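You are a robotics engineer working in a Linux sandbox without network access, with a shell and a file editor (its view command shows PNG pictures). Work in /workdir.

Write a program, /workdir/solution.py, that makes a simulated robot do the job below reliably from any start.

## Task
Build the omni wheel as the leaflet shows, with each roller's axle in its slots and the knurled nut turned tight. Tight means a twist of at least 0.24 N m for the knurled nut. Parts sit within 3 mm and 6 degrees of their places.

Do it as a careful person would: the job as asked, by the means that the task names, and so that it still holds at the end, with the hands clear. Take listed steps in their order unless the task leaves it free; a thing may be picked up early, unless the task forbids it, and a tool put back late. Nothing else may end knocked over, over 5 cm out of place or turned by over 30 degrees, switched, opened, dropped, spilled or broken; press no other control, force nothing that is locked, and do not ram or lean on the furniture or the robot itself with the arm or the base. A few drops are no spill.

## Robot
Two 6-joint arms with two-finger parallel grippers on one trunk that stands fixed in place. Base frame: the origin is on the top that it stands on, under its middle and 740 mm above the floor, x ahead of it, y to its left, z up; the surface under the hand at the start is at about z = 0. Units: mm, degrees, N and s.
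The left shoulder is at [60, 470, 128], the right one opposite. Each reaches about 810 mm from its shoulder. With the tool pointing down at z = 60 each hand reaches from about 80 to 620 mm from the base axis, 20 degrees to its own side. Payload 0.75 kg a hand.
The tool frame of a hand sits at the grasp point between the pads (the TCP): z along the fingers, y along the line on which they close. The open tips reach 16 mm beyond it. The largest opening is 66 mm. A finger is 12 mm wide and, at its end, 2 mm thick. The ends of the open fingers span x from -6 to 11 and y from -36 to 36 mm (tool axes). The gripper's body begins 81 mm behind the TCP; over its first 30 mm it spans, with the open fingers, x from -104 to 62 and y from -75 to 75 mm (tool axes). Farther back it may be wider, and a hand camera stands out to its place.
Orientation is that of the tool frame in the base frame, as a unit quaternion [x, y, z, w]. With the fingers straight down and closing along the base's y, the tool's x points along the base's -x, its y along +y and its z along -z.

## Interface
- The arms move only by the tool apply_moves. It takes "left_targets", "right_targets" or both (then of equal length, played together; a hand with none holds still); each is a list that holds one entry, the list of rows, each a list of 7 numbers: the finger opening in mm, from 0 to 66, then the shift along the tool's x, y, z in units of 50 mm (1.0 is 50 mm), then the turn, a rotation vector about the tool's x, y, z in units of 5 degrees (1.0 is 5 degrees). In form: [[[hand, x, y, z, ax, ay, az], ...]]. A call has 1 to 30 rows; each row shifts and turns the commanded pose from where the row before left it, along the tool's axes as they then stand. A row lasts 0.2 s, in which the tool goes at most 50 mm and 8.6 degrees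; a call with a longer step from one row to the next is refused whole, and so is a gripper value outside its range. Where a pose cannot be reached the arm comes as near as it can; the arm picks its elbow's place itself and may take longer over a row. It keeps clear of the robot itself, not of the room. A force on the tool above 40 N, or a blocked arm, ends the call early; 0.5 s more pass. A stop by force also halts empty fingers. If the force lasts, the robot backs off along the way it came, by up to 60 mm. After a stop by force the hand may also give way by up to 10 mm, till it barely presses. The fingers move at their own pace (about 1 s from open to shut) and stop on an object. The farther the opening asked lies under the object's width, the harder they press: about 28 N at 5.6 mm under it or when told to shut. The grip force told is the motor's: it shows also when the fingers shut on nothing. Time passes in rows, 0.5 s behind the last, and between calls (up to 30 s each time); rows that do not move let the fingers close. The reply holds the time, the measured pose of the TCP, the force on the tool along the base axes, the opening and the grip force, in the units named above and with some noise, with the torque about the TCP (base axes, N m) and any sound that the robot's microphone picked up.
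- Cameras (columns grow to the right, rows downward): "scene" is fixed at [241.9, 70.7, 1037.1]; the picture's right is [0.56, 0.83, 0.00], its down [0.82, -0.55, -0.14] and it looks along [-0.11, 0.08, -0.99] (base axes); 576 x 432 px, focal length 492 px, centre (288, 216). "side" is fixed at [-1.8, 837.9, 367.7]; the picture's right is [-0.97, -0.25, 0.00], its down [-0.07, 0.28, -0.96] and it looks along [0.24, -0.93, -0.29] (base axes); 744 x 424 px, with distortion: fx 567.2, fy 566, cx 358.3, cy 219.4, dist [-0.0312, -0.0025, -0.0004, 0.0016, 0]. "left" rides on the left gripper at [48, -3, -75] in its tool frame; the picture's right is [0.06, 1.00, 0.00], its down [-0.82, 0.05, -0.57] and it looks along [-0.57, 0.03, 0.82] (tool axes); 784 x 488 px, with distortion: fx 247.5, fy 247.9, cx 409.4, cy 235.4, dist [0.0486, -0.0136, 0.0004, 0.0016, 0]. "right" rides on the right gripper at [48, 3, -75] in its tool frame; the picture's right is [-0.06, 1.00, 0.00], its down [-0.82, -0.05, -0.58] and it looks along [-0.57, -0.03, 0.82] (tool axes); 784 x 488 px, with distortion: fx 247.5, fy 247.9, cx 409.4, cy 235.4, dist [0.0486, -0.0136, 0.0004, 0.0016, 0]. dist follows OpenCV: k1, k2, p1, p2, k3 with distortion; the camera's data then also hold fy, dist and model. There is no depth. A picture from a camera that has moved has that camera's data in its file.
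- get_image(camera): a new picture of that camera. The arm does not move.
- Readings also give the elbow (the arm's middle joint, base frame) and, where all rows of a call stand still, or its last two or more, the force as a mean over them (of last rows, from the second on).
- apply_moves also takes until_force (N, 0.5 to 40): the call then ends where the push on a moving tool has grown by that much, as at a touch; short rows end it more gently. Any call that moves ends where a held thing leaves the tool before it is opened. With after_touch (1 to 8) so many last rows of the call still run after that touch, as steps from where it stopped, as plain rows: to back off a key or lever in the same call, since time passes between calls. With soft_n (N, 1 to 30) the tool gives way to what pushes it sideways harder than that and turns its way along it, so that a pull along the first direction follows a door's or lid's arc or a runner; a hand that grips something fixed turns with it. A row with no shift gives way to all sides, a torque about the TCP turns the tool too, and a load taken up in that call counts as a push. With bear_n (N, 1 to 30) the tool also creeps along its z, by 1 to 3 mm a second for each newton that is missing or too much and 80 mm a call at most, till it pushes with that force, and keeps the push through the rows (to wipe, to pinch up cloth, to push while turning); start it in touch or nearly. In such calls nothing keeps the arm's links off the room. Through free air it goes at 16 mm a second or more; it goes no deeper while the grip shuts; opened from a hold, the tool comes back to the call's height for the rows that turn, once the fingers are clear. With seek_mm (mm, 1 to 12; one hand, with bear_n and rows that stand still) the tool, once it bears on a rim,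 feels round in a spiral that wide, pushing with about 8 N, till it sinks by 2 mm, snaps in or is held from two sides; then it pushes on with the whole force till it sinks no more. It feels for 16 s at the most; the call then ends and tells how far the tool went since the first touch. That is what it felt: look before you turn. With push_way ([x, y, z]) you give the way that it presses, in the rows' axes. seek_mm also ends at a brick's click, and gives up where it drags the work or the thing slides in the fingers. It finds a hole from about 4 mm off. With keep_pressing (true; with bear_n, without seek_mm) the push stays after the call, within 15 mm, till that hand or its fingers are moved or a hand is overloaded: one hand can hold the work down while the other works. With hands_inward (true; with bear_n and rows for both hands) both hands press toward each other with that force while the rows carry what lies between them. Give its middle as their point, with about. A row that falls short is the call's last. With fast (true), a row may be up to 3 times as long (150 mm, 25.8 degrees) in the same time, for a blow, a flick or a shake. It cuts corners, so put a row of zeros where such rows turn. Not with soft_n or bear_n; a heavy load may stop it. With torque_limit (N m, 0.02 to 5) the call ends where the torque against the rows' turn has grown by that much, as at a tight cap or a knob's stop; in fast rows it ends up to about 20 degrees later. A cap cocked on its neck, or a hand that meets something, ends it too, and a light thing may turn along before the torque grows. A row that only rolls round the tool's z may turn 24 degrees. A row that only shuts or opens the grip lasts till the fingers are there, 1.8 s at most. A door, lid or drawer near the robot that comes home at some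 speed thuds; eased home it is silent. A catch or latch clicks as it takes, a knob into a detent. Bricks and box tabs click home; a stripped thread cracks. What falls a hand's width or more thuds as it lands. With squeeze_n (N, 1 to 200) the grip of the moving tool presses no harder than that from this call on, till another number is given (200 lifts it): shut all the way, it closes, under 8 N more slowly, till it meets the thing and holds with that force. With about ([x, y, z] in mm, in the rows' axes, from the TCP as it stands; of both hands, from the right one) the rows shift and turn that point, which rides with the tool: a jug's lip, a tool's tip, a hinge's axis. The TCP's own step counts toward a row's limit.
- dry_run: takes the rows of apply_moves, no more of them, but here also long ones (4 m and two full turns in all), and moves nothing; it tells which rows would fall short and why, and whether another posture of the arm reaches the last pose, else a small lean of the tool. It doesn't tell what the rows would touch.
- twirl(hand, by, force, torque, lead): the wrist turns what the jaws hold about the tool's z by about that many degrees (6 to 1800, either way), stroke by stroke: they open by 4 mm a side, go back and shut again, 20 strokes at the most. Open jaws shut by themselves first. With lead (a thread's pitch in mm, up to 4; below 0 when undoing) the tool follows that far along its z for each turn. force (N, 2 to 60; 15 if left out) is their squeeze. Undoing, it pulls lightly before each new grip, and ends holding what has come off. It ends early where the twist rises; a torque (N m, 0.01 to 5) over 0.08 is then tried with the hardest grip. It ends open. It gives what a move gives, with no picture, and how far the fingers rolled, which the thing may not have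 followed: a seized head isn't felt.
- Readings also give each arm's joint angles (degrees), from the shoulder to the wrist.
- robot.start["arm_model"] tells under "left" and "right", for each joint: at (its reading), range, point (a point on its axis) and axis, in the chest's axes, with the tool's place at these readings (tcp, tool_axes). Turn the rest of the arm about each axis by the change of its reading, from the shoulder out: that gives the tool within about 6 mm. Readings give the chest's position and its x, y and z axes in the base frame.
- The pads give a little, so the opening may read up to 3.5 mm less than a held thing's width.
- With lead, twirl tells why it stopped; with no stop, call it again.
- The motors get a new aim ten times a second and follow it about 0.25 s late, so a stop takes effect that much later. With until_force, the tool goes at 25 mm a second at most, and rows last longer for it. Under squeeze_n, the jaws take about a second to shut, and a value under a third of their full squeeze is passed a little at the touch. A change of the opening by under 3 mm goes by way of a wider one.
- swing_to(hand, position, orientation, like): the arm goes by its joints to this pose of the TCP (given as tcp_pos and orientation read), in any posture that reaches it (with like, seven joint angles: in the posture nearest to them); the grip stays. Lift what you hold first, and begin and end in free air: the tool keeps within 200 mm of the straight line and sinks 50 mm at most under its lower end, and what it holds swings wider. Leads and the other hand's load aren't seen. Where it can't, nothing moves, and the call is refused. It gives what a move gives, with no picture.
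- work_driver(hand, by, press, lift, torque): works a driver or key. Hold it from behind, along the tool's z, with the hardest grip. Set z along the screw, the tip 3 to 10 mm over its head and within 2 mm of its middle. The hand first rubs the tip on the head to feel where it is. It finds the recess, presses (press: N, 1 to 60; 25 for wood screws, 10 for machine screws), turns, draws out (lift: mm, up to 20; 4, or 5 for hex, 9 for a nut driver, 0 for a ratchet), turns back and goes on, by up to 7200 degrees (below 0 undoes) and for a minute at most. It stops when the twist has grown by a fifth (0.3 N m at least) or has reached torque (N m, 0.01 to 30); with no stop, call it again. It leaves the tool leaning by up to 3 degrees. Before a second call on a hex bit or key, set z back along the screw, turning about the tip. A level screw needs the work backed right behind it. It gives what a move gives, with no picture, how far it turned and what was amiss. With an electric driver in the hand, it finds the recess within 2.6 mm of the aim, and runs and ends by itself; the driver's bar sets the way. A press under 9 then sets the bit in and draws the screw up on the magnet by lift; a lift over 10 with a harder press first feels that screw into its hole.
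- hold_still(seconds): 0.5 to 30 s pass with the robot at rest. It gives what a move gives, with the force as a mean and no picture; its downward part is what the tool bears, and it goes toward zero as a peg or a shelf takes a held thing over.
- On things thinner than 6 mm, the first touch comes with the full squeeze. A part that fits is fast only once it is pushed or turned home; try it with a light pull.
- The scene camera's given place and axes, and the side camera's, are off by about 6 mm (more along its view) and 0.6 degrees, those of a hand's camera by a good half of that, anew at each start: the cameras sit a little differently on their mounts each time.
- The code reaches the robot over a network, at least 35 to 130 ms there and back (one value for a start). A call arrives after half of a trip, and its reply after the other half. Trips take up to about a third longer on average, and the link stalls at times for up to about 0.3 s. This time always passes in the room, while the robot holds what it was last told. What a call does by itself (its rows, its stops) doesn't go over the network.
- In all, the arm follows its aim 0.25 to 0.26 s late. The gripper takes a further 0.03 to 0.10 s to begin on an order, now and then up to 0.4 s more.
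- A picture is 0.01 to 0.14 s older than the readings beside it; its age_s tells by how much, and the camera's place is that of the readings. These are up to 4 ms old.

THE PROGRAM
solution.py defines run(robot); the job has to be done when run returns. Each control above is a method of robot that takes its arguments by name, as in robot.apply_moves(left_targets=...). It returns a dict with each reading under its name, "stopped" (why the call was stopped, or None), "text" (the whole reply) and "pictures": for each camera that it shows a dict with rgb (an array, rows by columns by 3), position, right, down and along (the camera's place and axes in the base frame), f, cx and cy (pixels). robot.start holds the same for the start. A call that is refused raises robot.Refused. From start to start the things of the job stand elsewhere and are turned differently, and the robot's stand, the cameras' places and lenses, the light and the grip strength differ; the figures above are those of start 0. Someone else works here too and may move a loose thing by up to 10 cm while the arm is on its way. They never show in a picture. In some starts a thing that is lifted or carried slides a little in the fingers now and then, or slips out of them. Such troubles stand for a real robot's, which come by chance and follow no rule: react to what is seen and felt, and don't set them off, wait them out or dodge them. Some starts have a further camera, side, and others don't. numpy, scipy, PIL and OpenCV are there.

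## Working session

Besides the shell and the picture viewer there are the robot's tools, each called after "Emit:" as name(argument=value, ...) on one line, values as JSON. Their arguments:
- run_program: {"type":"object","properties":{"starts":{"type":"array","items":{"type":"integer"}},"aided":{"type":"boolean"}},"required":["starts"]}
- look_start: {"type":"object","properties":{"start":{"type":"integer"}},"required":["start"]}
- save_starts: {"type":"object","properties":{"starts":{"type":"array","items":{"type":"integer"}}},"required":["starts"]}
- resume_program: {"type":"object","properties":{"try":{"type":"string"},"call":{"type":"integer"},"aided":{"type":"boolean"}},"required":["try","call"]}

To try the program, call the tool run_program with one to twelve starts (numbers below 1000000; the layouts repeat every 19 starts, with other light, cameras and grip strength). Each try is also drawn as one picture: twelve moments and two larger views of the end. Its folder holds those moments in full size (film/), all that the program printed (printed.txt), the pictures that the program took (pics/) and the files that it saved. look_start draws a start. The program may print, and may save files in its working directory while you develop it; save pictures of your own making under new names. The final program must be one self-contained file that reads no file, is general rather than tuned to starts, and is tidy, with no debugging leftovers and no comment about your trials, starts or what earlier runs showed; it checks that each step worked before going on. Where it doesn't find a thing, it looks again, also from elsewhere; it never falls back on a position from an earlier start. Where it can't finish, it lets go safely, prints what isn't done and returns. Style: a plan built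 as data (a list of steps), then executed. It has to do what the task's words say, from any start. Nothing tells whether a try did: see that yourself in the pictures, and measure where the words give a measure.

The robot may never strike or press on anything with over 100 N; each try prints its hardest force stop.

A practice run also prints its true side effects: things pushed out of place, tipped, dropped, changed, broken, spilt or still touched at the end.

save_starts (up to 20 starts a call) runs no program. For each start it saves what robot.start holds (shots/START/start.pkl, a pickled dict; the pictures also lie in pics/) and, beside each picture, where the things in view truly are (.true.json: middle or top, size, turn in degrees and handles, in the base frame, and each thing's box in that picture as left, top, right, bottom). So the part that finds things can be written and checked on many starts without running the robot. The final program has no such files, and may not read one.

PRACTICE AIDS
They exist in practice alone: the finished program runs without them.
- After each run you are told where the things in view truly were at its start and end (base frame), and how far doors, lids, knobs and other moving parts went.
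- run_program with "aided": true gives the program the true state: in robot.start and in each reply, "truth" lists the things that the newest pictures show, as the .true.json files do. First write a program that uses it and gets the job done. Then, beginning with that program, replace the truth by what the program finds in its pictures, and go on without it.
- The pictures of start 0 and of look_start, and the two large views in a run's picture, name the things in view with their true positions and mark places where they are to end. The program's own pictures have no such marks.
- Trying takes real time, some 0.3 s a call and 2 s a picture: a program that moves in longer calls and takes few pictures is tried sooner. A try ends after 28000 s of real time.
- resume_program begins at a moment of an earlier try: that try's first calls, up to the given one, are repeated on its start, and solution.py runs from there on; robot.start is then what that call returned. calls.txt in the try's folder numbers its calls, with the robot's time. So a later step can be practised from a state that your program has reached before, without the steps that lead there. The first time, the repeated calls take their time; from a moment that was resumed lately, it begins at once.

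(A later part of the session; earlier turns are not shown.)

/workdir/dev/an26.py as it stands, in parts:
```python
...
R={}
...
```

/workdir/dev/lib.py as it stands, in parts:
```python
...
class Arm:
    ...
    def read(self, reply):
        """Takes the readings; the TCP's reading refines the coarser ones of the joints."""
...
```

```bash
cd /workdir && cat src/g_job.py src/h_plan.py
```

```text
# ---------------------------------------------------------------------------- the job

# Views of the lower hub that tell the joints' offsets apart: roll, height, shift along the tool's x and y.
CALIBRATION_VIEWS = [(90, 140, 0, -90), (90, 140, 0, 40), (0, 150, 0, 90), (0, 150, 0, -90), (-90, 140, 0, 0), (0, 80, 0, 0)]
SLOT_OPENING, NUT_OPENING, NUT_GRIP = 33.0, 44.0, 26.0
STROKE, STROKE_PRESS, SNUG_TWIST = 150.0, 13.0, 0.15
# Twists beyond the wrist's own friction, in N m, with a margin over the 0.24 asked for; the roll that is free for them.
FULL_TWIST, ENOUGH_TWIST, TWIST_ROOM = 0.39, 0.31, 27.0
HELPER_LEANS, HELPER_PRESS = (54.0, 50.0), 20.0


class Job(Bench):
    """The steps of the plan; each ends by checking what it has done."""

    def __init__(self, robot):
        super().__init__(robot)
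        self.troubled = self.surveyed = self.calibrated = self.rollers_checked = self.snug = False
        self.twists = []

    # ------------------------------------------------------------------------ getting ready, also after a setback

    def set_back(self):
        self.troubled = True
        self.surveyed = self.inspected = self.rollers_checked = False

    def free_hands(self):
        """Lays down what a hand still holds and draws the hands up from the table."""
        for arm in self.arms:
            if arm.opening < arm.grip + 2:
                arm.load = None
            elif not arm.load:
                arm.let_go(8)
            if arm.pose[2, 3] < 80 + 30 * bool(arm.load):
                arm.back_off(25, max(55 + 30 * bool(arm.load) - arm.pose[2, 3], 1))
            if arm.load:
                self.see_load_if_visible(arm)
                self.lay_aside(arm, self.arms)
        self.troubled = False

    def give_up(self):
        """Leaves the hands empty and clear, as far as that can be done gently."""
        with suppress(Setback, self.robot.Refused):
            self.free_hands()
        for arm in self.arms:
            with suppress(Setback, self.robot.Refused):
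                if arm.load:
                    self.put_down(arm, flat(arm.pose @ arm.held, arm.load.rest))
                self.park(arm)

    def survey(self):
        self.search(A_LOWER_HUB)
        self.surveyed = True

    def calibrate(self):
        """Learns how the cameras sit and how far the joints' readings are off."""
        for arm, roll in itertools.product(self.arms, (0, 70, -70, 140, -140)):
            if not arm.mount_known:
                self.travel(arm, from_polar(arm.side, (*PARKED[:5], roll)))
                arm.calibrate_mount()
        if not all(arm.mount_known for arm in self.arms):
            raise Setback("the fingers are not to be seen")
        before, views, hub = self.hub, [], self.hub
        for arm in self.arms:
            for view in CALIBRATION_VIEWS:
                self.travel(arm, self.viewpoint(arm, hub, *view, room=25))
                fit = find_hub(arm.look(), LOWER_HUB, hub[:2, 3], 70)
                if fit and fit.good(60, 0.6):
                    views.append((arm, arm.q, inv(arm.pose) @ fit.pose))
                    hub = calibrate_joints(self.arms, views)
            if sum(view[0] is arm for view in views) < 4:
                raise Setback("the %s camera does not see the lower hub well" % arm.side)
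        self.scene_error += hub[:3, 3] - before[:3, 3]
        self.search(A_LOWER_HUB)
        if apart(self.hub, hub) > 6:
            self.scene_error[:] = 0
            raise Setback("the lower hub is not where it was")
        self.calibrated = True

    def inspect(self):
        """Sees from above how far the wheel is built; an upper hub that lies askew on it is taken off."""
        arm = self.nearest(self.hub)
        arm.grip = WIDE
        self.travel(arm, self.viewpoint(arm, self.hub, 0, 105, -15))
        picture, middle = arm.look(), self.hub[:2, 3]
        top = find_hub(picture, WHEEL, middle, 40, UPPER_SEAT)
        self.covered = bool(top) and is_seated_upper_hub(top.pose)
        if self.covered:
            self.hub = top.pose
            self.see_nut(picture)
        elif top and top.pose[2, 3] > 8:
            self.nut_height = None
            self.take(arm, Part(AN_UPPER_HUB, top.pose))
            self.lay_aside(arm, self.arms)
            return
        else:
            fit = find_hub(picture, A_LOWER_HUB.shape, middle, 40)
            if not fit:
                raise Setback("the lower hub is not where it was")
            self.hub, self.nut_height = fit.pose, None
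            self.seated = {k for k in range(6) if is_seated_roller(picture, like(fit.pose, self.hub) @ slot(k))}
            self.notice(picture, middle, 100)
        self.inspected, self.rollers_checked = True, len(self.seated) == 6

    # ------------------------------------------------------------------------ the lower hub

    def seats(self, arm, hub, held, obstacles, spare=0.0):
        """For each open slot that the arm can lay a roller into, held so: the roller's pose in the hub's frame."""
        seats = {}
        for k, turn in itertools.product(set(range(6)) - self.seated, (0, 180)):
            tool = hub @ slot(k) @ pose(rz(turn)) @ inv(held)
            if (tilt(tool) < 12 and lowest_tip(tool, SLOT_OPENING) > 0.5
                    and all(reaches(arm.side, T, spare) and clearance(T, SLOT_OPENING, obstacles) > spare - 0.5
                            for T in (tool, shift(z=25) @ tool, shift(z=55) @ tool))):
                seats.setdefault(k, []).append((abs(inverse(arm.side, tool)[5]), turn))
        return {k: slot(k) @ pose(rz(min(turns)[1])) for k, turns in seats.items()}

    def open_slots(self, arm, hub, spare=0.0):
        return set(self.seats(arm, hub, inv(A_ROLLER.holds[0].tool), self.obstacles(A_LOWER_HUB, A_ROLLER), spare))

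    def over_axis(self, arm, hub, roll, tip):
        """The upright tool on the wheel's axis with its fingertips at this height."""
        return from_polar(arm.side, (*to_polar(arm.side, hub)[:2], tip + TIP, 0, 0, roll))

    def workers(self, hub, spare=0.0):
        """The arms that can turn their hand freely over the wheel's axis, nearest first."""
        fixtures = self.fixtures()
        return [arm for arm in sorted(self.arms, key=lambda arm: to_polar(arm.side, hub)[1])
                if all(reaches(arm.side, T, spare) and clearance(T, NUT_OPENING, fixtures) > 5 + spare
                       for roll in range(-150, 151, 30) for tip in (40, 85) for T in [self.over_axis(arm, hub, roll, tip)])]

    def suits(self, hub, spare=0.0):
        """Whether the rest of the wheel can be built with the lower hub at this pose."""
        workers = self.workers(hub, spare)
        return (bool(workers) and all(self.nearest(part.pose) in workers for part in self.known(AN_UPPER_HUB))
                and len(self.seated.union(*(self.open_slots(arm, hub, spare) for arm in self.arms))) == 6)

    def has_room(self):
        return self.covered or self.suits(self.hub)

    def move_hub(self):
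        """Carries the lower hub by its bolt to the nearest place that suits."""
        arm, hub = self.nearest(self.hub), self.hub
        others = self.obstacles(A_LOWER_HUB, A_ROLLER)
        others = others[others[:, 2] - others[:, 3] < 50]
        rollers = [part.pose for part in self.known(A_ROLLER)]

        def cost(T):
            return apart(T, hub) + 40 * sum(apart(T, roller) < HUB_RADIUS + 30 for roller in rollers)

        sites = [pose(rz(heading(hub) + turn), place) for turn in (0, 20, -20)
                 for place in floor_grid(hub[:2, 3], 180, 0, 10).reshape(-1, 3)]
        site = next((T for T in sorted(sites, key=cost)
                     if (np.linalg.norm(others[:, :2] - T[:2, 3], axis=1) - others[:, 3]).min() > HUB_RADIUS + 20
                     and reaches(arm.side, self.over_axis(arm, T, 0, 85)) and self.suits(T, 3)), None)
        if site is None:
            raise Setback("there is no better place for the lower hub")
        for part in self.known(A_ROLLER):
            if apart(site, part.pose) < HUB_RADIUS + 30:
                taker = self.nearest(part.pose)
                self.take(taker, part)
                self.lay_aside(taker, self.arms, placed(A_LOWER_HUB.balls, site))
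                return
        self.inspected = False
        self.take(arm, self.known(A_LOWER_HUB)[0], 32)
        self.put_down(arm, like(site, arm.pose @ arm.held), 32)

    def see_hub(self, arm):
        """Fits the part in the hand and the lower hub, which must be about where it was."""
        picture = arm.look()
        self.see_load(arm, picture)
        fit = fit_near(picture, with_rollers(LOWER_HUB, self.seated), self.hub, (3, 3, 1, 0.5, 0.5, 3), 5)
        if not fit.good(40, 0.6):
            raise Setback("the lower hub is not where it was")
        self.hub = fit.pose

    # ------------------------------------------------------------------------ the rollers

    def add_roller(self):
        """Lays a roller into its slots; one that sits askew in the fingers is laid aside to be gripped anew."""
        fitters = [arm for arm in self.arms if self.open_slots(arm, self.hub)]
        arm = self.fetch(A_ROLLER, fitters)
        seats = self.seats(arm, self.hub, arm.held, self.obstacles())
        if not seats:
            self.lay_aside(arm, fitters)
            return
        k = max(seats, key=lambda k: to_polar(arm.partner.side, self.hub @ seats[k])[1])

        def above(height):
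            return shift(z=height) @ self.hub @ seats[k] @ inv(arm.held)

        self.travel(arm, above(55))
        for _ in range(3):
            self.see_hub(arm)
            arm.glide(above(30), 7)
            self.see_hub(arm)
            if k not in self.seats(arm, self.hub, arm.held, self.obstacles(), -1):
                raise Setback("the roller has slid in the fingers")
            if arm.descend(above, (24, 19, 15, 11, 7.5, 3.5, 0.3), (15, 7.5)):
                break
            arm.back_off(25, 20)
        else:
            raise Setback("the roller's axle does not go into its slots")
        arm.let_go(SLOT_OPENING - arm.opening)
        arm.back_off(25, 35)
        picture = arm.look()
        fit = fit_near(picture, with_rollers(LOWER_HUB, self.seated | {k}), self.hub, (3, 3, 1, 0.5, 0.5, 3), 5)
        if not (fit.good(40, 0.6) and is_seated_roller(picture, fit.pose @ slot(k))):
            raise Setback("the roller's axle is not in its slots")
        self.hub = fit.pose
        self.seated.add(k)

    # ------------------------------------------------------------------------ the upper hub

    def add_upper_hub(self):
        """Lowers the upper hub over the bolt with its gaps over the rollers."""
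        workers = self.workers(self.hub)
        arm = self.fetch(AN_UPPER_HUB, workers)
        if tilt(arm.held) > 5:
            self.lay_aside(arm, workers)
            return
        seat = min((pose(rz(60 * k), (0, 0, UPPER_SEAT)) for k in range(6)),
                   key=lambda T: abs(abs(inverse(arm.side, self.hub @ T @ inv(arm.held))[5]) - 90))

        def above(height):
            return shift(z=height) @ self.hub @ seat @ inv(arm.held)

        obstacles = self.obstacles()
        for _ in range(3):
            self.travel(arm, max((above(58) @ shift(y=aside) for aside in (95, -95)),
                                 key=lambda T: (reaches(arm.side, T), clearance(T, arm.grip, obstacles, arm.load) > 10,
                                                -to_polar(arm.side, T)[1])))
            self.see_hub(arm)
            self.travel(arm, above(62))
            arm.glide(above(48), 5)
            self.see_load(arm, arm.look())
            if arm.descend(above, (42, 37, 33, 29, 24, 17, 11, 7, 3, -0.3), (37, 33), 0.6):
                break
            arm.back_off(25, max(UPPER_SEAT + 35 - (arm.pose @ arm.held)[2, 3], 1))
        else:
            raise Setback("the upper hub does not go down between the rollers")
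        arm.let_go(14)
        arm.back_off(25, 35)
        top = find_hub(arm.look(), WHEEL, self.hub[:2, 3], 20, UPPER_SEAT)
        if not (top and is_seated_upper_hub(top.pose)):
            raise Setback("the upper hub is not seated")
        self.hub, self.covered = top.pose, True

    # ------------------------------------------------------------------------ the nut

    def see_wheel(self, picture):
        """Fits the covered wheel, which may have turned a little with the nut."""
        top = self.hub @ shift(z=UPPER_SEAT)
        guess = best_guess(picture, WHEEL, top, [top @ pose(rz(turn)) for turn in range(-30, 30, 3)])
        fit = fit_near(picture, WHEEL, guess, (3, 3, 2, 0.5, 0.5, 5), 5)
        if not (fit.good(50, 0.55) and is_seated_upper_hub(fit.pose)):
            raise Setback("the wheel is not where it was")
        self.hub = fit.pose
        picture.camera = shift(z=UPPER_SEAT - fit.pose[2, 3]) @ picture.camera

    def see_nut(self, picture):
        """Measures how high the nut sits on the bolt."""
        fit = max((fit_shape(picture, NUT, self.hub @ shift(z=z), (2, 2, 4, 1, 1, 0.01), (6, 4, 3, 2))
                   for z in np.linspace(NUT_SEAT, BOLT_TOP, 3)), key=lambda fit: fit.count)
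        on_bolt = fit.good(25, 0.5) and apart(fit.pose, self.hub) < 2.5
        self.nut_height = fit.pose[2, 3] if on_bolt else None
        if not on_bolt or self.nut_height > NUT_SEAT + 2:
            self.snug, self.twists = False, []

    def see_wheel_and_nut(self, arm):
        picture = arm.look()
        free = picture.hidden.copy()
        picture.hide(NUT, self.hub @ shift(z=self.nut_height), 6)
        self.see_wheel(picture)
        picture.hidden = free
        self.see_nut(picture)
        if not self.nut_height:
            raise Setback("the nut is not on the bolt")

    def start_nut(self):
        """Sets the nut on the bolt's end and gives it its first stroke."""
        workers = self.workers(self.hub) or [self.nearest(self.hub)]
        arm = self.fetch(A_NUT, workers)

        def above(height):
            return self.over_axis(arm, self.hub, -STROKE, BOLT_TOP + height - TIP) @ shift(*-arm.held[:3, 3])

        def check():
            picture = arm.look()
            self.see_load(arm, picture)
            self.see_wheel(picture)
            if tilt(arm.held) > 5 or norm(arm.held[:2, 3]) > 4.5:
                raise Setback("the nut sits askew in the fingers")

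        self.travel(arm, above(38))
        check()
        arm.glide(above(19), 6)
        check()
        arm.descend(above, (13, 8, 4, -0.5), (8, 4), 0.6)
        arm.load, self.nut_height = None, BOLT_TOP
        self.stroke(arm)

    def stroke(self, arm):
        """Turns the gripped nut with a light push till the wrist or the nut stops; tells whether the nut did."""
        arm.press(STROKE_PRESS)
        stopped = arm.turn(STROKE - arm.roll, torque_limit=SNUG_TWIST)
        arm.press(0)
        arm.set_grip(NUT_OPENING)
        self.see_wheel_and_nut(arm)
        return stopped

    def around_nut(self, arm, roll, back=0.0):
        """Brings the open fingers round the nut at this roll, clear of the upper hub."""
        def above(height):
            return self.over_axis(arm, self.hub, roll, max(NUT_SEAT + 6, self.nut_height + 3) + height) @ shift(-back)

        if apart(arm.pose, self.hub) > 6 or arm.pose[2, 3] > 72:
            arm.grip = WIDE
            self.travel(arm, above(45))
            self.see_wheel_and_nut(arm)
            arm.grip = NUT_OPENING + 6
            arm.glide(above(26), 6)
            arm.descend(above, (20, 12, 5, 0), (20,), 1.5)
        arm.turn(roll - arm.roll)
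        for _ in range(3):
            x, y, z = arm.miss(above(0))
            if math.hypot(x, y) < 1.8 and abs(z) < 2:
                return
            arm.glide(above(22), 6)
            arm.glide(above(13), 4)
            arm.descend(above, (8, 4, 0))
        raise Setback("the fingers do not get round the nut")

    def grip_nut(self, arm, grip):
        arm.set_grip(grip)
        if not arm.grips(2 * NUT_RADIUS):
            raise Setback("the fingers did not close on the nut")

    def nut_turner(self):
        return min(self.workers(self.hub) or [self.nearest(self.hub)], key=self.is_parked)

    def run_nut_down(self):
        """Strokes till the nut meets the upper hub; one that jams before that is turned back first."""
        arm, heights = self.nut_turner(), []
        while len(heights) < 4 or heights[-4] - heights[-1] > 1.5:
            self.around_nut(arm, -STROKE)
            self.grip_nut(arm, NUT_GRIP)
            stopped = self.stroke(arm)
            heights.append(self.nut_height)
            if self.nut_height < NUT_SEAT + 1.5 and (stopped or len(heights) > 1 and heights[-2] - heights[-1] < 0.4):
                self.snug = True
                return
            if stopped:
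                self.around_nut(arm, STROKE)
                self.grip_nut(arm, NUT_GRIP)
                arm.turn(-STROKE)
                arm.set_grip(NUT_OPENING)
        raise Setback("the nut does not go down")

    def is_tight(self):
        """The first rounds go for the full twist; if the fingers keep slipping short of it, less will do."""
        return max(self.twists, default=0) >= (FULL_TWIST if len(self.twists) < 3 else ENOUGH_TWIST)

    def tighten(self):
        """One hand holds the wheel down by a spoke while the other twists the nut, in small steps."""
        arm = self.nut_turner()
        facing = wrap(to_polar(arm.side, self.hub)[0] - to_polar(arm.partner.side, self.hub)[0])
        self.around_nut(arm, max(facing - TWIST_ROOM - 6, -STROKE), 2)
        arm.turn(6, 1.0)
        friction, twist = max(arm.twist, 0.03), 0.0
        self.grip_nut(arm, 0)
        with self.holding_down(arm.partner):
            for _ in range(round((min(facing + TWIST_ROOM, 160) - arm.roll) / 2.5)):
                arm.turn(2.5, 1.0, rest=3)
                if arm.grips(2 * NUT_RADIUS) and lowest_tip(arm.pose, arm.opening) > NUT_SEAT + 2:
                    twist = max(twist, arm.twist - friction)
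                if twist >= FULL_TWIST:
                    break
            arm.press(0)
            arm.set_grip(NUT_OPENING)
        self.twists.append(twist)
        self.see_wheel_and_nut(arm)

    @contextmanager
    def holding_down(self, arm):
        """The shut fingers lean in from their shoulder's side and press on the nearest spoke."""
        place = min((carry(self.hub @ pose(rz(30 + 60 * k)), (51, 0, UPPER_SEAT + 8)) for k in range(6)),
                    key=lambda place: norm(place - shoulder(arm.side)))
        back = (shoulder(arm.side) - place) * [1, 1, 0]
        back /= norm(back)
        obstacles = self.obstacles(A_LOWER_HUB)
        lean = max(HELPER_LEANS, key=lambda lean: min(
            clearance(forward(arm.side, arm.leaning(place, lean) + arm.offsets), 0, obstacles), 8))
        way = [arm.leaning(place + 140 * back + 110 * UP, 0), arm.leaning(place + 60 * back + 80 * UP, lean),
               arm.leaning(place + 22 * UP, lean)]
        arm.grip = 0.0
        self.move(arm, forward(arm.side, way[0] + arm.offsets))
        try:
            for q in way[1:]:
                arm.sweep(q)
            for height in (12, 5, -1, -4):
                arm.creep(np.linspace(arm.q, arm.leaning(place + height * UP, lean), 5)[1:])
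            arm.press(HELPER_PRESS)
            if abs(carry(arm.pose, FINGERTIP)[2] - place[2]) > 5:
                raise Setback("the helping hand has missed the spoke")
            yield
        finally:
            for q in way[::-1]:
                arm.sweep(q)
            arm.grip = WIDE

    def clear_hands(self):
        for arm in self.arms:
            if arm.pose[2, 3] < 80:
                arm.back_off(25, 25)
            self.park(arm)


def is_seated_roller(picture, seat):
    fit = fit_shape(picture, ROLLER, seat, (2, 2, 3, 0.01, 4, 4), (5, 4, 3, 2))
    return fit.good(15, 0.5) and bool((np.abs(to_six(inv(seat) @ fit.pose)) < (2.2, 1.5, 2.5, 90, 5, 3)).all())


def is_seated_upper_hub(T):
    return abs(T[2, 3] - UPPER_SEAT - 0.5) < 2.0 and tilt(T) < 2.5


# ---------------------------------------------------------------------------- the plan

Step = namedtuple("Step", "name done action tries")

PLAN = [
    Step("free the hands", lambda job: not job.troubled, Job.free_hands, 30),
    Step("find the parts", lambda job: job.surveyed, Job.survey, 24),
    Step("calibrate the arms", lambda job: job.calibrated, Job.calibrate, 4),
    Step("look the wheel over", lambda job: job.inspected, Job.inspect, 30),
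    Step("give the lower hub room", Job.has_room, Job.move_hub, 6),
    *(Step("lay roller %d in its slots" % count, lambda job, count=count: len(job.seated) >= count, Job.add_roller, 8)
      for count in range(1, 7)),
    Step("check the rollers", lambda job: job.rollers_checked, Job.inspect, 6),
    Step("put on the upper hub", lambda job: job.covered, Job.add_upper_hub, 6),
    Step("start the nut", lambda job: job.nut_height, Job.start_nut, 6),
    Step("run the nut down", lambda job: job.snug, Job.run_nut_down, 5),
    Step("tighten the nut", Job.is_tight, Job.tighten, 7),
    Step("clear the hands", lambda job: all(map(job.is_parked, job.arms)), Job.clear_hands, 3),
]


def run(robot):
    """Always takes the first step that is not done, so whatever a setback has undone is done again."""
    job, tries = Job(robot), Counter()
    while step := next((step for step in PLAN if not step.done(job)), None):
        tries[step.name] += 1
        if tries[step.name] > step.tries:
            print("Not done: %s, and the steps after it." % step.name)
            job.give_up()
            return
        try:
            step.action(job)
        except (Setback, robot.Refused) as setback:
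            print("Setback (%s): %s" % (step.name, setback))
            job.set_back()
    print("The wheel is built and its nut is tight.")
```

```bash
cd /workdir && cat dev/debug.py dev/u.py dev/show.py; cat dev/tplan.py; ls dev runs | head -100
```

```text
# ============================================================================ DEBUG (not in the final file)
import pickle, time, traceback
np.set_printoptions(precision=1, suppress=True, linewidth=200)
DBG = {"n": 0, "t": 0.0, "truth": None, "log": [], "depth": 0, "job": None, "stack": []}
TRACE = open("trace.txt", "w")

def say(*a):
    TRACE.write("%3d %5.0f %s%s\n" % (DBG["n"], DBG["t"], "  " * DBG["depth"], " ".join(str(x) for x in a))); TRACE.flush()

class Proxy:
    def __init__(self, robot):
        self._r, self.start, self.Refused = robot, robot.start, robot.Refused
    def __getattr__(self, name):
        f = getattr(self._r, name)
        def g(**k):
            r = f(**k); DBG["n"] += 1
            DBG["t"] = r.get("t", DBG["t"])
            if r.get("truth"): DBG["truth"] = r["truth"]
            if r.get("stopped"): say("STOPPED", r["stopped"])
            for line in r.get("text", "").split("\n"):
                if "sound" in line or "heard" in line or "short" in line: say("TEXT", line)
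            if name == "get_image" and k["camera"] == "scene": DBG["log"].append((DBG["n"], "scene", list(DBG["stack"]), None, None, None, r.get("truth")))
            return r
        return g

def brief(x):
    if isinstance(x, Arm): return x.side
    if isinstance(x, Kind): return x.name
    if isinstance(x, Part): return "%s@%s" % (x.kind.name, brief(x.pose))
    if isinstance(x, Hold): return "hold(%.1f,%s,%d,%d)" % (x.cost, brief(x.tool), x.opening, x.width)
    if isinstance(x, Fit): return "fit(%s,%d,%.2f)" % (brief(x.pose), x.count, x.share)
    if isinstance(x, np.ndarray) and x.shape == (4, 4): return "(%.1f %.1f %.1f h%.1f t%.1f)" % (*x[:3, 3], heading(x), tilt(x))
    if isinstance(x, np.ndarray) and x.size > 12: return "arr"
    if isinstance(x, (list, tuple)): return "[" + " ".join(brief(y) for y in x) + "]"
    if isinstance(x, float): return "%.2f" % x
    if isinstance(x, (Picture, Shape)): return ""
    return str(x)

def traced(cls, name, after=None, quiet=False):
    f = getattr(cls, name)
    def g(self, *a, **k):
        if not quiet: say(name, *[brief(x) for x in a])
        DBG["depth"] += 1; DBG["stack"].append(name)
        try:
            r = f(self, *a, **k)
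            if after: say(name if quiet else "=", after(self, r, *a))
            return r
        except Setback as e:
            say("!!", name, e); raise
        finally:
            DBG["depth"] -= 1; DBG["stack"].pop()
    setattr(cls, name, g)
    return g

def true(name):
    return [(t["centre"], t["yaw"], t["tilt"]) for t in DBG["truth"] or [] if t["name"] == name]

_look = Arm.look
def look(self):
    p = _look(self)
    job = DBG["job"]
    DBG["log"].append((DBG["n"], self.side, list(DBG["stack"]), self.pose, self.mount, self.opening, DBG["truth"],
                       dict(hub=job.hub, held=self.held, load=self.load and self.load.name, seated=set(job.seated), nut=job.nut_height, q=self.q, leaflet=job.leaflet)))
    return p
Arm.look = look
_init = Job.__init__
def init(self, robot):
    _init(self, robot); DBG["job"] = self
Job.__init__ = init

_fit_near, _seated, _fit_shape = fit_near, is_seated_roller, fit_shape
def fit_near(picture, shape, guess, doubt, slack):
    f = _fit_near(picture, shape, guess, doubt, slack)
    if shape.colour in ("blue", "orange"): say("  fit", shape.colour, brief(f))
    return f
def is_seated_roller(picture, seat):
    f = fit_shape(picture, ROLLER, seat, (2, 2, 3, 0.01, 4, 4), (5, 4, 3, 2)); r = _seated(picture, seat)
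    say("  seat", r, to_six(inv(seat) @ f.pose), f.count, "%.2f" % f.share)
    return r

force = lambda a: np.array(a.reply[a.side + "_ft_force"])
traced(Arm, "nudge", lambda s, r, T: "z%.1f miss %s F%s" % (T[2, 3], to_six(inv(T) @ s.pose), force(s)), True)
traced(Arm, "set_grip", lambda s, r, o: "%.1f -> %.1f" % (o, s.opening), True)
traced(Arm, "turn", lambda s, r, by, *a: "%.0f stop %s roll %.0f twist %.2f F%s %s" % (by, r, s.roll, s.twist, force(s), brief(s.pose)), True)
traced(Arm, "press", lambda s, r, f: "%s %.0f F%s" % (s.side, f, force(s)), True)
traced(Arm, "sweep", lambda s, r, q: "%s tip %s q %s F%s" % (s.side, carry(s.pose, FINGERTIP), s.q, force(s)), True)
traced(Arm, "resume")
traced(Arm, "descend", lambda s, r, *a: "" if r else "BLOCKED", True)
_follow = Arm.follow
def follow(self, path, rest=0):
    path = np.vstack([self.q, path]); _follow(self, path[1:], rest)
    DBG["leads"].append((self.side, self.q, self.aim - self.q, path[-1] - path[max(len(path) - 4, 0)], rest, bool(self.load)))
Arm.follow = follow
DBG["leads"] = []
traced(Arm, "calibrate_mount", lambda s, r: "%s %s %s" % (s.side, s.mount_known, to_six(s.mount)), True)
traced(Bench, "move", lambda s, r, a, g: "%s to %s miss %s roll %.0f" % (a.side, brief(g), a.miss(g), a.roll), True)
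traced(Bench, "notice", lambda s, r, *a: brief(r), True)
traced(Bench, "overlook", lambda s, r: "leaflet %s bin %s" % (brief(s.leaflet), len(s.bin) and np.min(s.bin, 0)), True)
traced(Bench, "see_load", lambda s, r, a, p: brief(a.held) + " pitch %.1f" % np.degrees(np.arcsin(a.held[2, 0])), True)
traced(Bench, "approach", lambda s, r, *a: brief(r))
for name in ("take", "put_down", "lay_aside", "search"): traced(Bench, name)
traced(Job, "see_nut", lambda s, r, p: "%s true %s" % (s.nut_height and round(s.nut_height, 1), true("knurled nut")), True)
for name in ("around_nut", "stroke"): traced(Job, name)
afters = {"calibrate": lambda s, r: "%s %s scene %s" % (s.arms[0].offsets, s.arms[1].offsets, s.scene_error),
          "tighten": lambda s, r: "twists %s true %s %s" % (s.twists, true("knurled nut"), true("lower hub")),
          "inspect": lambda s, r: "%s %s %s" % (s.seated, s.covered, s.nut_height)}
_new = {name: traced(Job, name, afters.get(name)) for name in {step.action.__name__ for step in PLAN}}
PLAN[:] = [step._replace(action=_new[step.action.__name__]) for step in PLAN]
_run = run
def run(robot):
    try:
        _run(Proxy(robot))
    except Exception:
        print(traceback.format_exc()); say(traceback.format_exc())
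    finally:
        print("t=%.0f calls=%d cpu=%.0f" % (DBG["t"], DBG["n"], time.process_time()))
        pickle.dump(DBG["log"], open("log.pkl", "wb")); pickle.dump(DBG["leads"], open("leads.pkl", "wb"))
import sys, pickle, glob, json, time
sys.path.insert(0,'/workdir/dev')
from lib import *
np.set_printoptions(precision=2, suppress=True, linewidth=190)
def draw(pic, items, sc=2, crop=None, gamma=0.8):
    im = (255*(pic.image/255.)**gamma).astype(np.uint8)[..., ::-1].copy()
    im = cv2.resize(im, None, fx=sc, fy=sc, interpolation=cv2.INTER_CUBIC)
    cols=[(0,255,0),(0,0,255),(255,255,0),(255,0,255),(0,255,255)]
    for k,it in enumerate(items):
        shape, T = it[:2]
        p, uv, out = outline(pic, inv(pic.camera)@T, shape)
        for u in uv: cv2.circle(im, tuple(np.round(((u+.5)*sc-.5)).astype(int)), 0 if sc<3 else 1, cols[k%5], -1)
    if crop: im = im[crop[1]*sc:crop[3]*sc, crop[0]*sc:crop[2]*sc]
    return im
def tile(ims, cols):
    h=max(i.shape[0] for i in ims); w=max(i.shape[1] for i in ims)
    ims=[np.pad(i,((0,h-i.shape[0]),(0,w-i.shape[1]),(0,0))) for i in ims]
    while len(ims)%cols: ims.append(ims[0]*0)
    return np.vstack([np.hstack(ims[i:i+cols]) for i in range(0,len(ims),cols)])
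def truth(st):
    th={}
    for f in glob.glob(f'/workdir/shots/{st}/pics/*.true.json'):
        for t in json.load(open(f))['things']: th[(t['name'],tuple(t['centre']))]=t
    return list(th.values())
from PIL import Image
def load(run, call):
    """picture (with fingers hidden) and log entry of a call"""
    d = glob.glob(f'/workdir/runs/{run}')[0]
    L = pickle.load(open(d + '/log.pkl', 'rb'))
    i, e = next((i, e) for i, e in enumerate(L) if e[0] == call)
    F = sorted((f for f in glob.glob(f'{d}/pics/*.png') if '/000_' not in f), key=lambda f: int(f.split('/')[-1].split('_')[0]))
    f = F[i]; assert f.endswith(e[1] + '.png'), (f, len(F), len(L))
    data = json.load(open(f[:-4] + '.json')); data = data.get('camera', data)
    data['rgb'] = np.array(Image.open(f).convert('RGB'))
    if e[1] == 'scene': return Picture(data), e
    p = Picture(data, e[3] @ e[4]); p.hide(fingers(e[5]), e[3])
    return p, e
import sys
from u import *
run=sys.argv[1]; ims=[]
for c in sys.argv[2:]:
    r=run
    if ':' in c: r,c=c.split(':'); r=run.split('_')[0]+'_start'+r
    p,e=load(r,int(c)); im=draw(p,[],1,gamma=.85)
    if e[1]=='scene': im=cv2.resize(im,None,fx=1.36,fy=1.36,interpolation=cv2.INTER_CUBIC)
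    cv2.putText(im,'%s %s'%(r[4:],c),(5,20),0,.6,(0,0,255),2); ims.append(im)
cv2.imwrite('/workdir/dev/v.png',tile(ims,min(2,len(ims))))
from u import *
class R:
    class Refused(Exception): pass
KN={'roller':A_ROLLER,'lower hub':A_LOWER_HUB,'upper hub':AN_UPPER_HUB,'knurled nut':A_NUT,'roller holder':A_HOLDER}
def make(st):
    r=R(); r.start=pickle.load(open(f'../shots/{st}/start.pkl','rb'))
    j=Job(r); seen=set()
    for t in truth(st):
        c=t['centre']; key=(t['name'],round(c[0]/5),round(c[1]/5))
        if t['name'] in KN:
            k=KN[t['name']]
            yaw=t['yaw']+(90 if k is A_HOLDER else 0)
            j.parts.append(Part(k,pose(rz(yaw),(c[0],c[1],(c[2] if c[2]>13 else 11.5) if k is A_ROLLER else 0))))
        if t['name']=='leaflet':
            a=t['yaw']+90; j.leaflet=pose(rz(a),np.r_[np.array(c[:2])-96*rz(a)[:2,0],0])
        if t['name']=='parts bin':
            j.bin=[(c[0]+x,c[1]+y) for x in np.linspace(-118,118,12) for y in (-75,75)]+[(c[0]-118,c[1]+y) for y in np.linspace(-75,75,8)]
    return j
if __name__=='__main__':
  for st in range(19):
    j=make(st); t0=time.time()
    print(st,j.hub[:2,3],'suits',j.suits(j.hub),'workers',[a.side for a in j.workers(j.hub)],'slots',[len(j.open_slots(a,j.hub)) for a in j.arms],'%.2fs'%(time.time()-t0))
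    for p in j.parts:
        if p.kind in (A_HOLDER,A_LOWER_HUB): continue
        hs=[j.likely_hold(a,p) for a in j.arms]
        if min([h.cost for h in hs if h]+[99])>0.5:
            print('     ',p.kind.name,p.pose[:3,3],[h and '%.1f tilt%d turn%d w%d o%d'%(h.cost,round(tilt(h.tool)),round(wrap(heading(inv(p.pose)@h.tool),180)),h.width,h.opening) for h in hs])
    print('      %.1fs'%(time.time()-t0), 'plain', [sum(1 for p in j.known(A_ROLLER) if j.best_hold(a,p,j.obstacles(p),PLAIN)) for a in j.arms])
dev:
an10.py
an15.py
an26.py
an6.py
an6b.py
an6c.py
an6d.py
an7.py
an8.py
an9.py
base.py
d15.pkl
debug.py
fing.py
fit_lower.py
fit_roller.py
fit_upper.py
hand.py
hand2.py
hv.py
hv2.py
hv3.py
hv4.py
lay.py
leaf.py
leaf2.py
lib.py
lower.pkl
mont.py
names.py
out6.pkl
pole.py
rect.py
show.py
sol024.py
t1.py
t2.py
t_calib.py
t_common.py
t_data.py
t_kp.py
t_land.py
t_land2.py
t_nut.py
t_nut2.py
t_nut3.py
t_roll.py
t_state.py
t_tol.py
t_top.py
tdet.py
tdet2.py
tdet3.py
tnut.py
tplan.py
u.py
upper.pkl
v.png
v1.py
v2.py
v3.py
vis0.py

runs:
002_start0
003_start0
004_start0
005_start4
006_start12
006_start13
006_start16
006_start18
006_start4
006_start7
007_start4
007_start7
008_start4
009_start4
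009_start7
010_start4
011_start4
012_start4
013_start4
014_start4
015_start14
015_start17
015_start2
015_start4
015_start5
015_start7
016_start4
017_start4
018_start4
019_start4
020_start4
021_start4
022_start4
023_start19
023_start20
```

```bash
cd /workdir && ls runs | grep 027; du -sh runs; df -h . | tail -1; awk '$1>=155 && $1<=175' runs/027_start55/trace.txt | cut -c1-220; echo; awk '$1>=225 && $1<=243' runs/027_start51/trace.txt | cut -c1-220; echo;  awk '$1>=133 && $1<=143' runs/027_start40/trace.txt | cut -c1-220
```

```text
027_start39
027_start40
027_start43
027_start44
027_start46
027_start47
027_start48
027_start50
027_start51
027_start52
027_start53
027_start55
1.6G	runs
/dev/vda        252G  3.2G   78G   4% /
155   265       see_load (1.7 0.1 8.4 h-12.5 t1.8) pitch -1.8
156   270     move left to (294.1 -36.8 75.4 h54.7 t1.8) miss [ 1.5 -2.5  0.9] roll 60
157   270     see_load (1.8 0.1 8.4 h-12.9 t0.6) pitch -0.4
157   270     fit blue fit((246.8 -16.0 -0.1 h37.2 t0.1),190,0.76)
159   272     see_load (1.9 0.0 8.2 h-13.0 t0.5) pitch -0.4
159   272     fit blue fit((246.9 -16.0 -0.1 h37.2 t0.1),193,0.77)
160   273       nudge z44.2 miss [ 0.6 -2.5  1.6  1.   0.8 -0.2] F[-6.3 14.9 -0.3]
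161   274       nudge z39.2 miss [-0.4 -1.1 -0.3  1.   0.8 -0.2] F[-6.3 14.6  0.5]
162   275       nudge z35.2 miss [-0.9 -0.2 -0.4  1.   0.8 -0.2] F[-6.4 13.8 -0.4]
163   276       nudge z35.2 miss [-0.9 -0.  -0.5  0.9  0.7 -0.2] F[-5.  11.8 -0.3]
164   277       nudge z35.2 miss [-0.6  1.2 -0.6  0.7  0.6 -0.3] F[-3.2  6.   1. ]
165   278       nudge z31.2 miss [-1.   2.4 -2.3  0.4  0.4 -0.3] F[ 1.6 -4.1  1.9]
166   279       nudge z27.7 miss [0.5 2.1 0.9 0.3 0.4 0. ] F[ 3.5 -7.8  8.2]
167   280       nudge z27.7 miss [-0.3  1.8  3.2  0.1  0.3  0.1] F[  6.8 -16.5   8.7]
168   281       nudge z23.7 miss [-0.3  1.8 -0.6  0.   0.2  0.1] F[  6.1 -16.2  10.2]
169   282       nudge z20.5 miss [-0.   0.9 -3.6 -0.2  0.1  0. ] F[  8.  -15.4  11. ]
170   283       nudge z20.5 miss [ 0.   0.8 -3.4 -0.6 -0.1 -0.1] F[  7.5 -16.8  12.2]
171   284       nudge z20.5 miss [-0.1  0.8 -3.  -0.7 -0.2 -0.2] F[  5.5 -10.2  13.9]
171   284     descend BLOCKED
174   288     see_load (1.6 0.1 8.0 h-4.7 t5.6) pitch -5.5
174   288     fit blue fit((248.4 -15.8 1.6 h38.0 t0.6),33,0.12)
174   288   !! add_roller the lower hub is not where it was
174   288 free_hands

225   379     move left to (268.7 -12.8 73.9 h132.2 t3.0) miss [ 2.9 -1.3  2.5] roll -19
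226   379     see_load (1.9 0.0 9.1 h179.8 t3.2) pitch 3.2
226   379     fit blue fit((306.7 23.4 0.1 h42.4 t0.4),254,0.89)
228   381     see_load (1.9 0.0 9.2 h179.5 t2.2) pitch 2.2
228   381     fit blue fit((306.8 23.3 0.1 h42.4 t0.5),251,0.92)
229   383       nudge z45.2 miss [ 3.1  0.9  2.8 -0.4 -0.2 -0.3] F[-3.2  6.6  1.3]
230   384       nudge z40.2 miss [ 0.8  0.8  1.  -0.5 -0.2 -0.2] F[-5.  11.6 -0.5]
231   385       nudge z36.2 miss [ 0.3  0.8 -0.1 -0.5 -0.1 -0.2] F[-4.  10.3  0.4]
232   386       nudge z36.2 miss [ 0.1  0.8 -0.1 -0.5 -0.1 -0.3] F[-4.6 10.4  1.3]
233   387       nudge z36.2 miss [-0.7  0.5  1.  -0.5 -0.1 -0.3] F[-5.4 11.2  0.3]
234   388       nudge z32.2 miss [-2.1  0.1 -2.1 -0.4 -0.4 -0.3] F[-0.8  4.8  1.9]
235   389       nudge z28.7 miss [-4.1 -1.  -4.8 -0.2 -0.9 -0.3] F[ 2.1 -3.2  8.7]
236   390       nudge z28.7 miss [-3.3 -0.7 -3.6  0.  -1.7 -0.2] F[ 4.1 -8.2 15.5]
237   392       nudge z28.7 miss [-2.8 -0.7 -3.1  0.2 -1.6 -0.1] F[ 0.4  0.8 11.3]
238   393       nudge z24.7 miss [-1.3 -0.6 -4.1  0.2 -0.9  0.1] F[-0.1  3.9 12. ]
239   394       nudge z21.5 miss [-0.7 -0.8 -5.9  0.3 -0.7  0. ] F[ 1.8 -3.3 25. ]
239   394     descend BLOCKED
242   398     see_load (1.6 0.0 9.0 h180.0 t14.2) pitch -14.2
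242   398     fit blue fit((305.8 23.3 -0.0 h41.9 t0.4),238,0.83)

133   218         move right to (270.0 -470.0 250.0 h180.0 t0.0) miss [ 5.4 -2.3 -5.2] roll -0
135   225         move left to (440.5 110.0 83.7 h-10.7 t0.7) miss [-2.6 -0.2  2.4] roll 147
136   225         notice [holder@(308.6 232.2 0.0 h178.5 t0.0) roller@(434.8 111.2 11.5 h-14.9 t0.0)]
136   225       = [roller@(434.8 111.2 11.5 h165.1 t0.0) hold(0.4,(431.9 112.0 19.5 h-14.9 t0.0),37,23)]
138   228         nudge z44.5 miss [ 0.9  0.8 -5.8 -0.2  0.6  0.3] F[ 8.6 -7.9  0.7]
139   229         nudge z44.5 miss [-0.3  0.3 -0.9 -0.2  0.7  0.3] F[ 8.8 -7.1  0.5]
140   231         nudge z33.5 miss [ 1.2  2.  -8.8 -0.7  1.5  0.4] F[ 4.3 -3.   2. ]
141   234         nudge z25.5 miss [-0.6  2.7 -3.8 -0.8  0.9  0.4] F[ 1.5 -1.2  2.9]
141   234       descend BLOCKED
141   234     !! take the fingers do not get down to the roller
141   234   !! add_roller the fingers do not get down to the roller
141   234 free_hands
143   237 survey
143   237   search lower hub
```

View /workdir/start0/pics/000_scene.png

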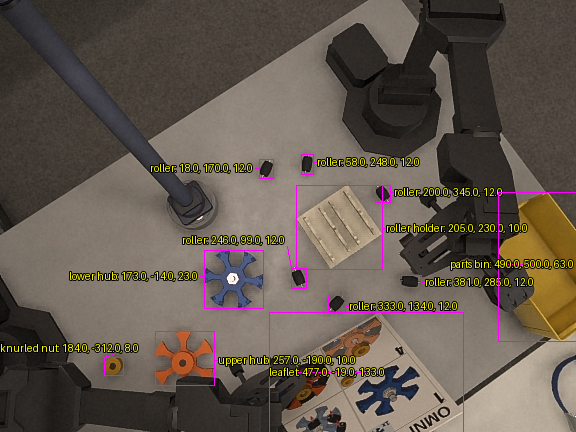

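```bash
cd /workdir && ls runs/027_start55 | head; sed -n 158,166p runs/027_start55/calls.txt | cut -c1-700; ls runs/026*; cat dev/t_land2.py | head -120
```

```text
calls.txt
film
film.png
leads.pkl
log.pkl
pics
printed.txt
solution.py
trace.txt
158 271.7 s apply_moves
159 271.7 s get_image
160 273.0 s apply_moves
161 274.0 s apply_moves
162 275.1 s apply_moves
163 275.9 s apply_moves
164 276.6 s apply_moves
165 277.8 s apply_moves
166 279.2 s apply_moves
runs/026_start23:
calls.txt
film
film.png
log.pkl
pics
printed.txt
solution.py

runs/026_start4:
calls.txt
film
film.png
log.pkl
pics
printed.txt
solution.py

runs/026_start42:
calls.txt
film
film.png
log.pkl
pics
printed.txt
solution.py


import pickle
np.set_printoptions(precision=2, suppress=True, linewidth=170)
def run(robot):
    LOG = []
    rng = np.random.default_rng(1)
    job = Job(robot)
    L, R = job.arms
    job.park(L); job.park(R)
    def cart(A, d, step=2.0):
        n = max(1, math.ceil(norm(d) / step))
        start = A.command
        A.play(A.rows([inverse(A.side, shift(*(d * k / n)) @ start) for k in range(1, n + 1)]))
    def cA(A, T, h, st):
        x, y, z = A.miss(T)
        cart(A, T[:3, :3] @ (-0.7 * x, -0.7 * y, max(-(z + h), 0)))
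    def plan(A, T, h, gain):
        x, y, z = A.miss(T)
        S = A.slopes(A.q)
        goal = A.joints(shift(*(T[:3, :3] @ (-gain * x, -gain * y, max(-(z + h), 0)))) @ A.pose)
        return goal - A.q
    def cB(A, T, h, st, share=0.8, gain=0.8):
        dq = plan(A, T, h, gain)
        if dq[1] < 0:   # shoulder stays; the elbow and wrist do the radial move
            down = A.joints(shift(z=-1) @ A.pose) - A.q
            dq = dq - down * dq[1] / down[1]
        lead = A.aim - A.q
        for j, play, tiny in ((0, .18, .025), (2, .3, .03), (4, .2, .05)):
            if abs(dq[j]) > tiny and np.sign(dq[j]) != st[j]:
                lead[j] += np.sign(dq[j]) * 2 * play * share * (1 if st[j] else .5); st[j] = np.sign(dq[j])
        n = max(1, math.ceil(norm(A.slopes(A.q) @ dq) / 2))
        A.play(A.rows([A.q + lead + dq * k / n for k in range(1, n + 1)]))
    def cC(A, T, h, st): cB(A, T, h, st, 0.5, 0.8)
    def cD(A, T, h, st):
        dq = plan(A, T, h, 0.8)
        if dq[1] < 0:
            down = A.joints(shift(z=-1) @ A.pose) - A.q
            dq = dq - down * dq[1] / down[1]
        n = max(1, math.ceil(norm(A.slopes(A.q) @ dq) / 2))
        A.play(A.rows([A.aim + dq * k / n for k in range(1, n + 1)]))
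    for A in (L, R):
        s = SIGN[A.side]
        for n in range(24):
            if n % 4 == 0:
                polar = (s * rng.uniform(52, 66), rng.uniform(330, 520), 85, 0, 0, rng.uniform(-120, 120))
            T = from_polar(A.side, polar)
            c = (cA, cB, cC, cD)[n % 4]
            job.move(A, from_polar(A.side, (polar[0] + rng.normal() * 5, min(polar[1] + rng.normal() * 40, 480), 165, 0, 0, polar[5])))
            job.move(A, shift(z=55) @ T)
            q0 = A.q
            A.glide(shift(z=28) @ T, 7)
            st = np.sign(A.q - q0) * (np.abs(A.q - q0) > 0.15)
            T = shift(*rng.normal(size=2) * 0.7) @ T
            out = []
            def rec(h):
                e = rz(-polar[0]) @ (A.pose[:3, 3] - T[:3, 3]) - h * UP
                out.append((h, *e, *(A.aim - A.q)))
                return math.hypot(*e[:2])
            rec(28)
            for h in (22, 17, 14, 10, 7, 3.5, 0.5):
                c(A, T, h, st); e = rec(h)
                for k in range(3 * (h in (14, 7))):
                    if e < 0.6: break
                    c(A, T, h, st); e = rec(h)
            LOG.append((A.side, n % 4, polar, out))
        T = from_polar(A.side, (s * 55, 420, 120, 0, 0, 0))
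        for k in range(3):
            job.move(A, shift(z=90) @ T); job.move(A, T)
            print(A.side, 'miss', A.miss(T), 'lead', A.aim - A.q)
            job.move(A, shift(z=90) @ T)
            if k < 2:
                before = A.told; A.resume(); print(' resume sag', (inv(before) @ A.told)[:3, 3], A.reply['text'][:150].replace('\n', '|') if k == 0 else '')
        job.park(A)
    pickle.dump(LOG, open('log.pkl', 'wb'))
    # margins of the robot's own keeping clear
    A = L
    job.move(A, from_polar('left', (-60, 430, 150, 0, 0, 0)))
    for z in (20, 60):
      for roll in (0, 45, 90, 135, -45, -90):
        for swing, radius in ((-80, 470), (-80, 520)):
            rows, cmd, Ts = [], A.command, []
            goals = [from_polar('left', (-58, radius, 150, 0, 0, roll)), from_polar('left', (-58, radius, z, 0, 0, roll))]
            goals += [from_polar('left', (sw, radius, z, 0, 0, roll)) for sw in np.arange(-72, -92, -0.75)]
            for G in goals:
                v = to_six(inv(cmd) @ G); cmd = G
                rows.append([33.0] + (v[:3] / 50).tolist() + (v[3:] / 5).tolist())
            r = robot.dry_run(left_targets=[rows])
            print(z, roll, radius, [round(clearance(G, 33, ROBOT_BALLS)) for G in goals[2:]])
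            print('    ', r['text'][:330].replace('\n', '|'))
    job.park(A)
    # does a torque stop reset the other hand?
    T = from_polar('right', (55, 420, 120, 0, 0, 0))
    for k in range(2):
        job.move(R, shift(z=90) @ T); job.move(R, T); print('right miss', R.miss(T)); job.move(R, shift(z=90) @ T)
        if k == 0: print('stop', L.turn(60, torque_limit=0.02), L.reply['stopped'])
    for by in (30, 30, -30, -30):
        L.turn(by, 3); print(by, L.twist); 
        for k in range(3): L.turn(np.sign(by) * 3, 1.0, rest=3); print('  ', L.twist)
```

```bash
cd /workdir && cat dev/an26.py && ls -la runs/026_start*/log.pkl && cat runs/026_start4/printed.txt | head -30 | cut -c1-250
```

```text
from u import *
import sys
run=sys.argv[1]
R={}
for f in sorted(glob.glob(f'runs/{run}_start*/log.pkl')):
    for side,c,polar,out in pickle.load(open(f,'rb')):
        R.setdefault(c,[]).append((f,side,polar,np.array(out)))
for c,L in R.items():
    print('ctrl',c,'n',len(L),'steps',np.mean([len(o) for *_,o in L]))
    for h in sorted({r[0] for r in L[0][3]},reverse=True):
        E=np.array([o[o[:,0]==h][-1,1:4] for *_,o in L])
        print('  h %4.1f'%h,'rms',np.sqrt((E**2).mean(0)),'max',np.abs(E).max(0),'mean',E.mean(0))
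-rw-r--r-- 1 agent agent 81194 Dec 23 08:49 runs/026_start23/log.pkl
-rw-r--r-- 1 agent agent 90874 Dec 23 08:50 runs/026_start4/log.pkl
-rw-r--r-- 1 agent agent 80842 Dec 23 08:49 runs/026_start42/log.pkl
left miss [ 0.3  -0.53 -2.8 ] lead [ 0.12  0.63  0.59  0.16 -0.72  0.6 ]
 resume sag [0.21 1.11 0.6 ] t: 413.2|left_tcp_pos: [299.9, 130.1, 212.9]|left_orientation: [0.465, 0.885, -0.001, 0.002]|left_ft_force: [0.3, -2.1, 4.1]|left_ft_torque: [0.21, 0.
left miss [ 1.41 -0.36  6.1 ] lead [ 0.12 -0.37  0.28  0.07 -0.53  0.1 ]
 resume sag [0.18 0.26 0.8 ] 
left miss [0.   0.24 6.  ] lead [ 0.26 -0.61  0.66  0.09 -0.67  0.1 ]
right miss [ 1.68  0.41 -7.3 ] lead [ 0.17  1.31  0.5  -0.3  -1.    0.2 ]
 resume sag [ 0.1  -0.06  1.3 ] t: 846.5|left_tcp_pos: [270.2, 471.4, 247.2]|left_orientation: [-0.003, 1.0, 0.001, -0.007]|left_ft_force: [-0.2, -0.8, -0.9]|left_ft_torque: [-0.01, 
right miss [1.64 1.05 6.6 ] lead [ 0.14 -0.22 -0.04 -0.23 -0.16  0.1 ]
 resume sag [-0.13  0.19  1.6 ] 
right miss [1.77 0.35 6.5 ] lead [ 0.05 -0.14 -0.14 -0.01 -0.06 -0.  ]
20 0 470 [30, 30, 30, 30, 30, 30, 30, 30, 30, 29, 25, 20, 14, 8, 2, -4, -10, -12, -12, -13, -19, -24, -24, -24, -24, -24, -24]
     left hand would fall short: row 20, 21, 22, 23, 24, 25, 26, 27, 28, 29 (row 20: the arm would meet the robot's body; short by 5.0 mm and 1.0 degrees; no clear posture reaches the last pose from here)
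20 0 520 [30, 30, 30, 30, 30, 30, 30, 30, 30, 30, 30, 30, 26, 21, 15, 9, 4, 0, -5, -8, -11, -12, -12, -12, -12, -12, -12]
     left hand would fall short: row 23, 24, 25, 26, 27, 28, 29 (row 23: the arm would meet the robot's body; short by 7.0 mm and 1.0 degrees; no clear posture reaches the last pose from here)
20 45 470 [30, 30, 30, 30, 30, 30, 30, 30, 30, 30, 25, 20, 14, 8, 2, -3, -7, -10, -10, -12, -12, -12, -12, -12, -16, -19, -23]
     left hand would fall short: row 21, 22, 23, 24, 25, 26, 27, 28, 29 (row 21: the arm would meet the robot's body; short by 5.0 mm and 1.0 degrees; no clear posture reaches the last pose from here)
20 45 520 [30, 30, 30, 30, 30, 30, 30, 30, 30, 30, 30, 27, 23, 17, 11, 5, 0, -6, -11, -12, -12, -12, -16, -21, -24, -24, -24]
     left hand would fall short: row 22, 23, 24, 25, 26, 27, 28, 29 (row 22: the arm would meet the robot's body; short by 3.0 mm and 0.0 degrees; no clear posture reaches the last pose from here)
20 90 470 [30, 30, 30, 30, 30, 25, 19, 13, 8, 3, 0, -2, -3, -9, -15, -21, -23, -24, -24, -24, -24, -24, -24, -24, -24, -24, -24]
     left hand would fall short: row 18, 19, 20, 21, 22, 23, 24, 25, 26, 27, 28, 29 (row 18: the arm would meet the robot's body; short by 8.0 mm and 1.0 degrees; no clear posture reaches the last pose from here; it does with the tool turned by [1.0,
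20 90 520 [30, 30, 30, 30, 30, 30, 30, 30, 27, 22, 17, 12, 8, 5, 2, 1, 0, -1, -1, -2, -2, -9, -10, -10, -12, -12, -12]
     left hand would fall short: row 26, 27, 28, 29 (row 26: the arm would meet the robot's body; short by 5.0 mm and 1.0 degrees; no clear posture reaches the last pose from here)
20 135 470 [30, 30, 30, 30, 30, 30, 30, 30, 30, 29, 25, 23, 20, 15, 9, 3, -2, -7, -10, -10, -12, -12, -12, -12, -16, -20, -24]
     left hand would fall short: row 22, 23, 24, 25, 26, 27, 28, 29 (row 22: the arm would meet the robot's body; short by 5.0 mm and 1.0 degrees; no clear posture reaches the last pose from here)
20 135 520 [30, 30, 30, 30, 30, 30, 30, 28, 23, 17, 11, 6, 1, -2, -2, -7, -13, -18, -21, -23, -24, -24, -24, -24, -24, -24, -24]
     left hand would fall short: row 22, 23, 24, 25, 26, 27, 28, 29 (row 22: the arm would meet the robot's body; short by 10.0 mm and 1.0 degrees; no clear posture reaches the last pose from here; it does with the tool turned by [-21.0, 22.0, 0.0] d
20 -45 470 [30, 30, 30, 30, 30, 30, 30, 30, 30, 30, 30, 30, 30, 28, 22, 17, 11, 5, -1, -6, -10, -10, -12, -12, -12, -18, -23]
     left hand would fall short: row 22, 23, 24, 25, 26, 27, 28, 29 (row 22: the arm would meet the robot's body; short by 4.0 mm and 0.0 degrees; no clear posture reaches the last pose from here)
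20 -45 520 [30, 30, 30, 30, 30, 30, 30, 30, 30, 30, 30, 30, 30, 30, 27, 23, 18, 14, 8, 3, -4, -9, -12, -12, -12, -14, -19]
     left hand would fall short: row 26, 27, 28, 29 (row 26: the arm would meet the robot's body; short by 5.0 mm and 1.0 degrees; no clear posture reaches the last pose from here; it does with the tool turned by [0.0, 15.0, 0.0] degrees about the ba
```

```bash
cd /workdir && PYTHONPATH= python3 - <<'E'
import sys; sys.path.insert(0,'dev'); sys.argv=['x','026']
exec(open('dev/an26.py').read())
for c in (0,1,3):
  for f,side,polar,o in R[c][:3]:
    print(c,f[5:16],side,np.round(polar)); print(o)
E
```

```text
Traceback (most recent call last):
  File "<stdin>", line 2, in <module>
  File "<string>", line 1, in <module>
  File "/workdir/dev/u.py", line 3, in <module>
    from lib import *
  File "/workdir/dev/lib.py", line 12, in <module>
    import cv2
ModuleNotFoundError: No module named 'cv2'
```

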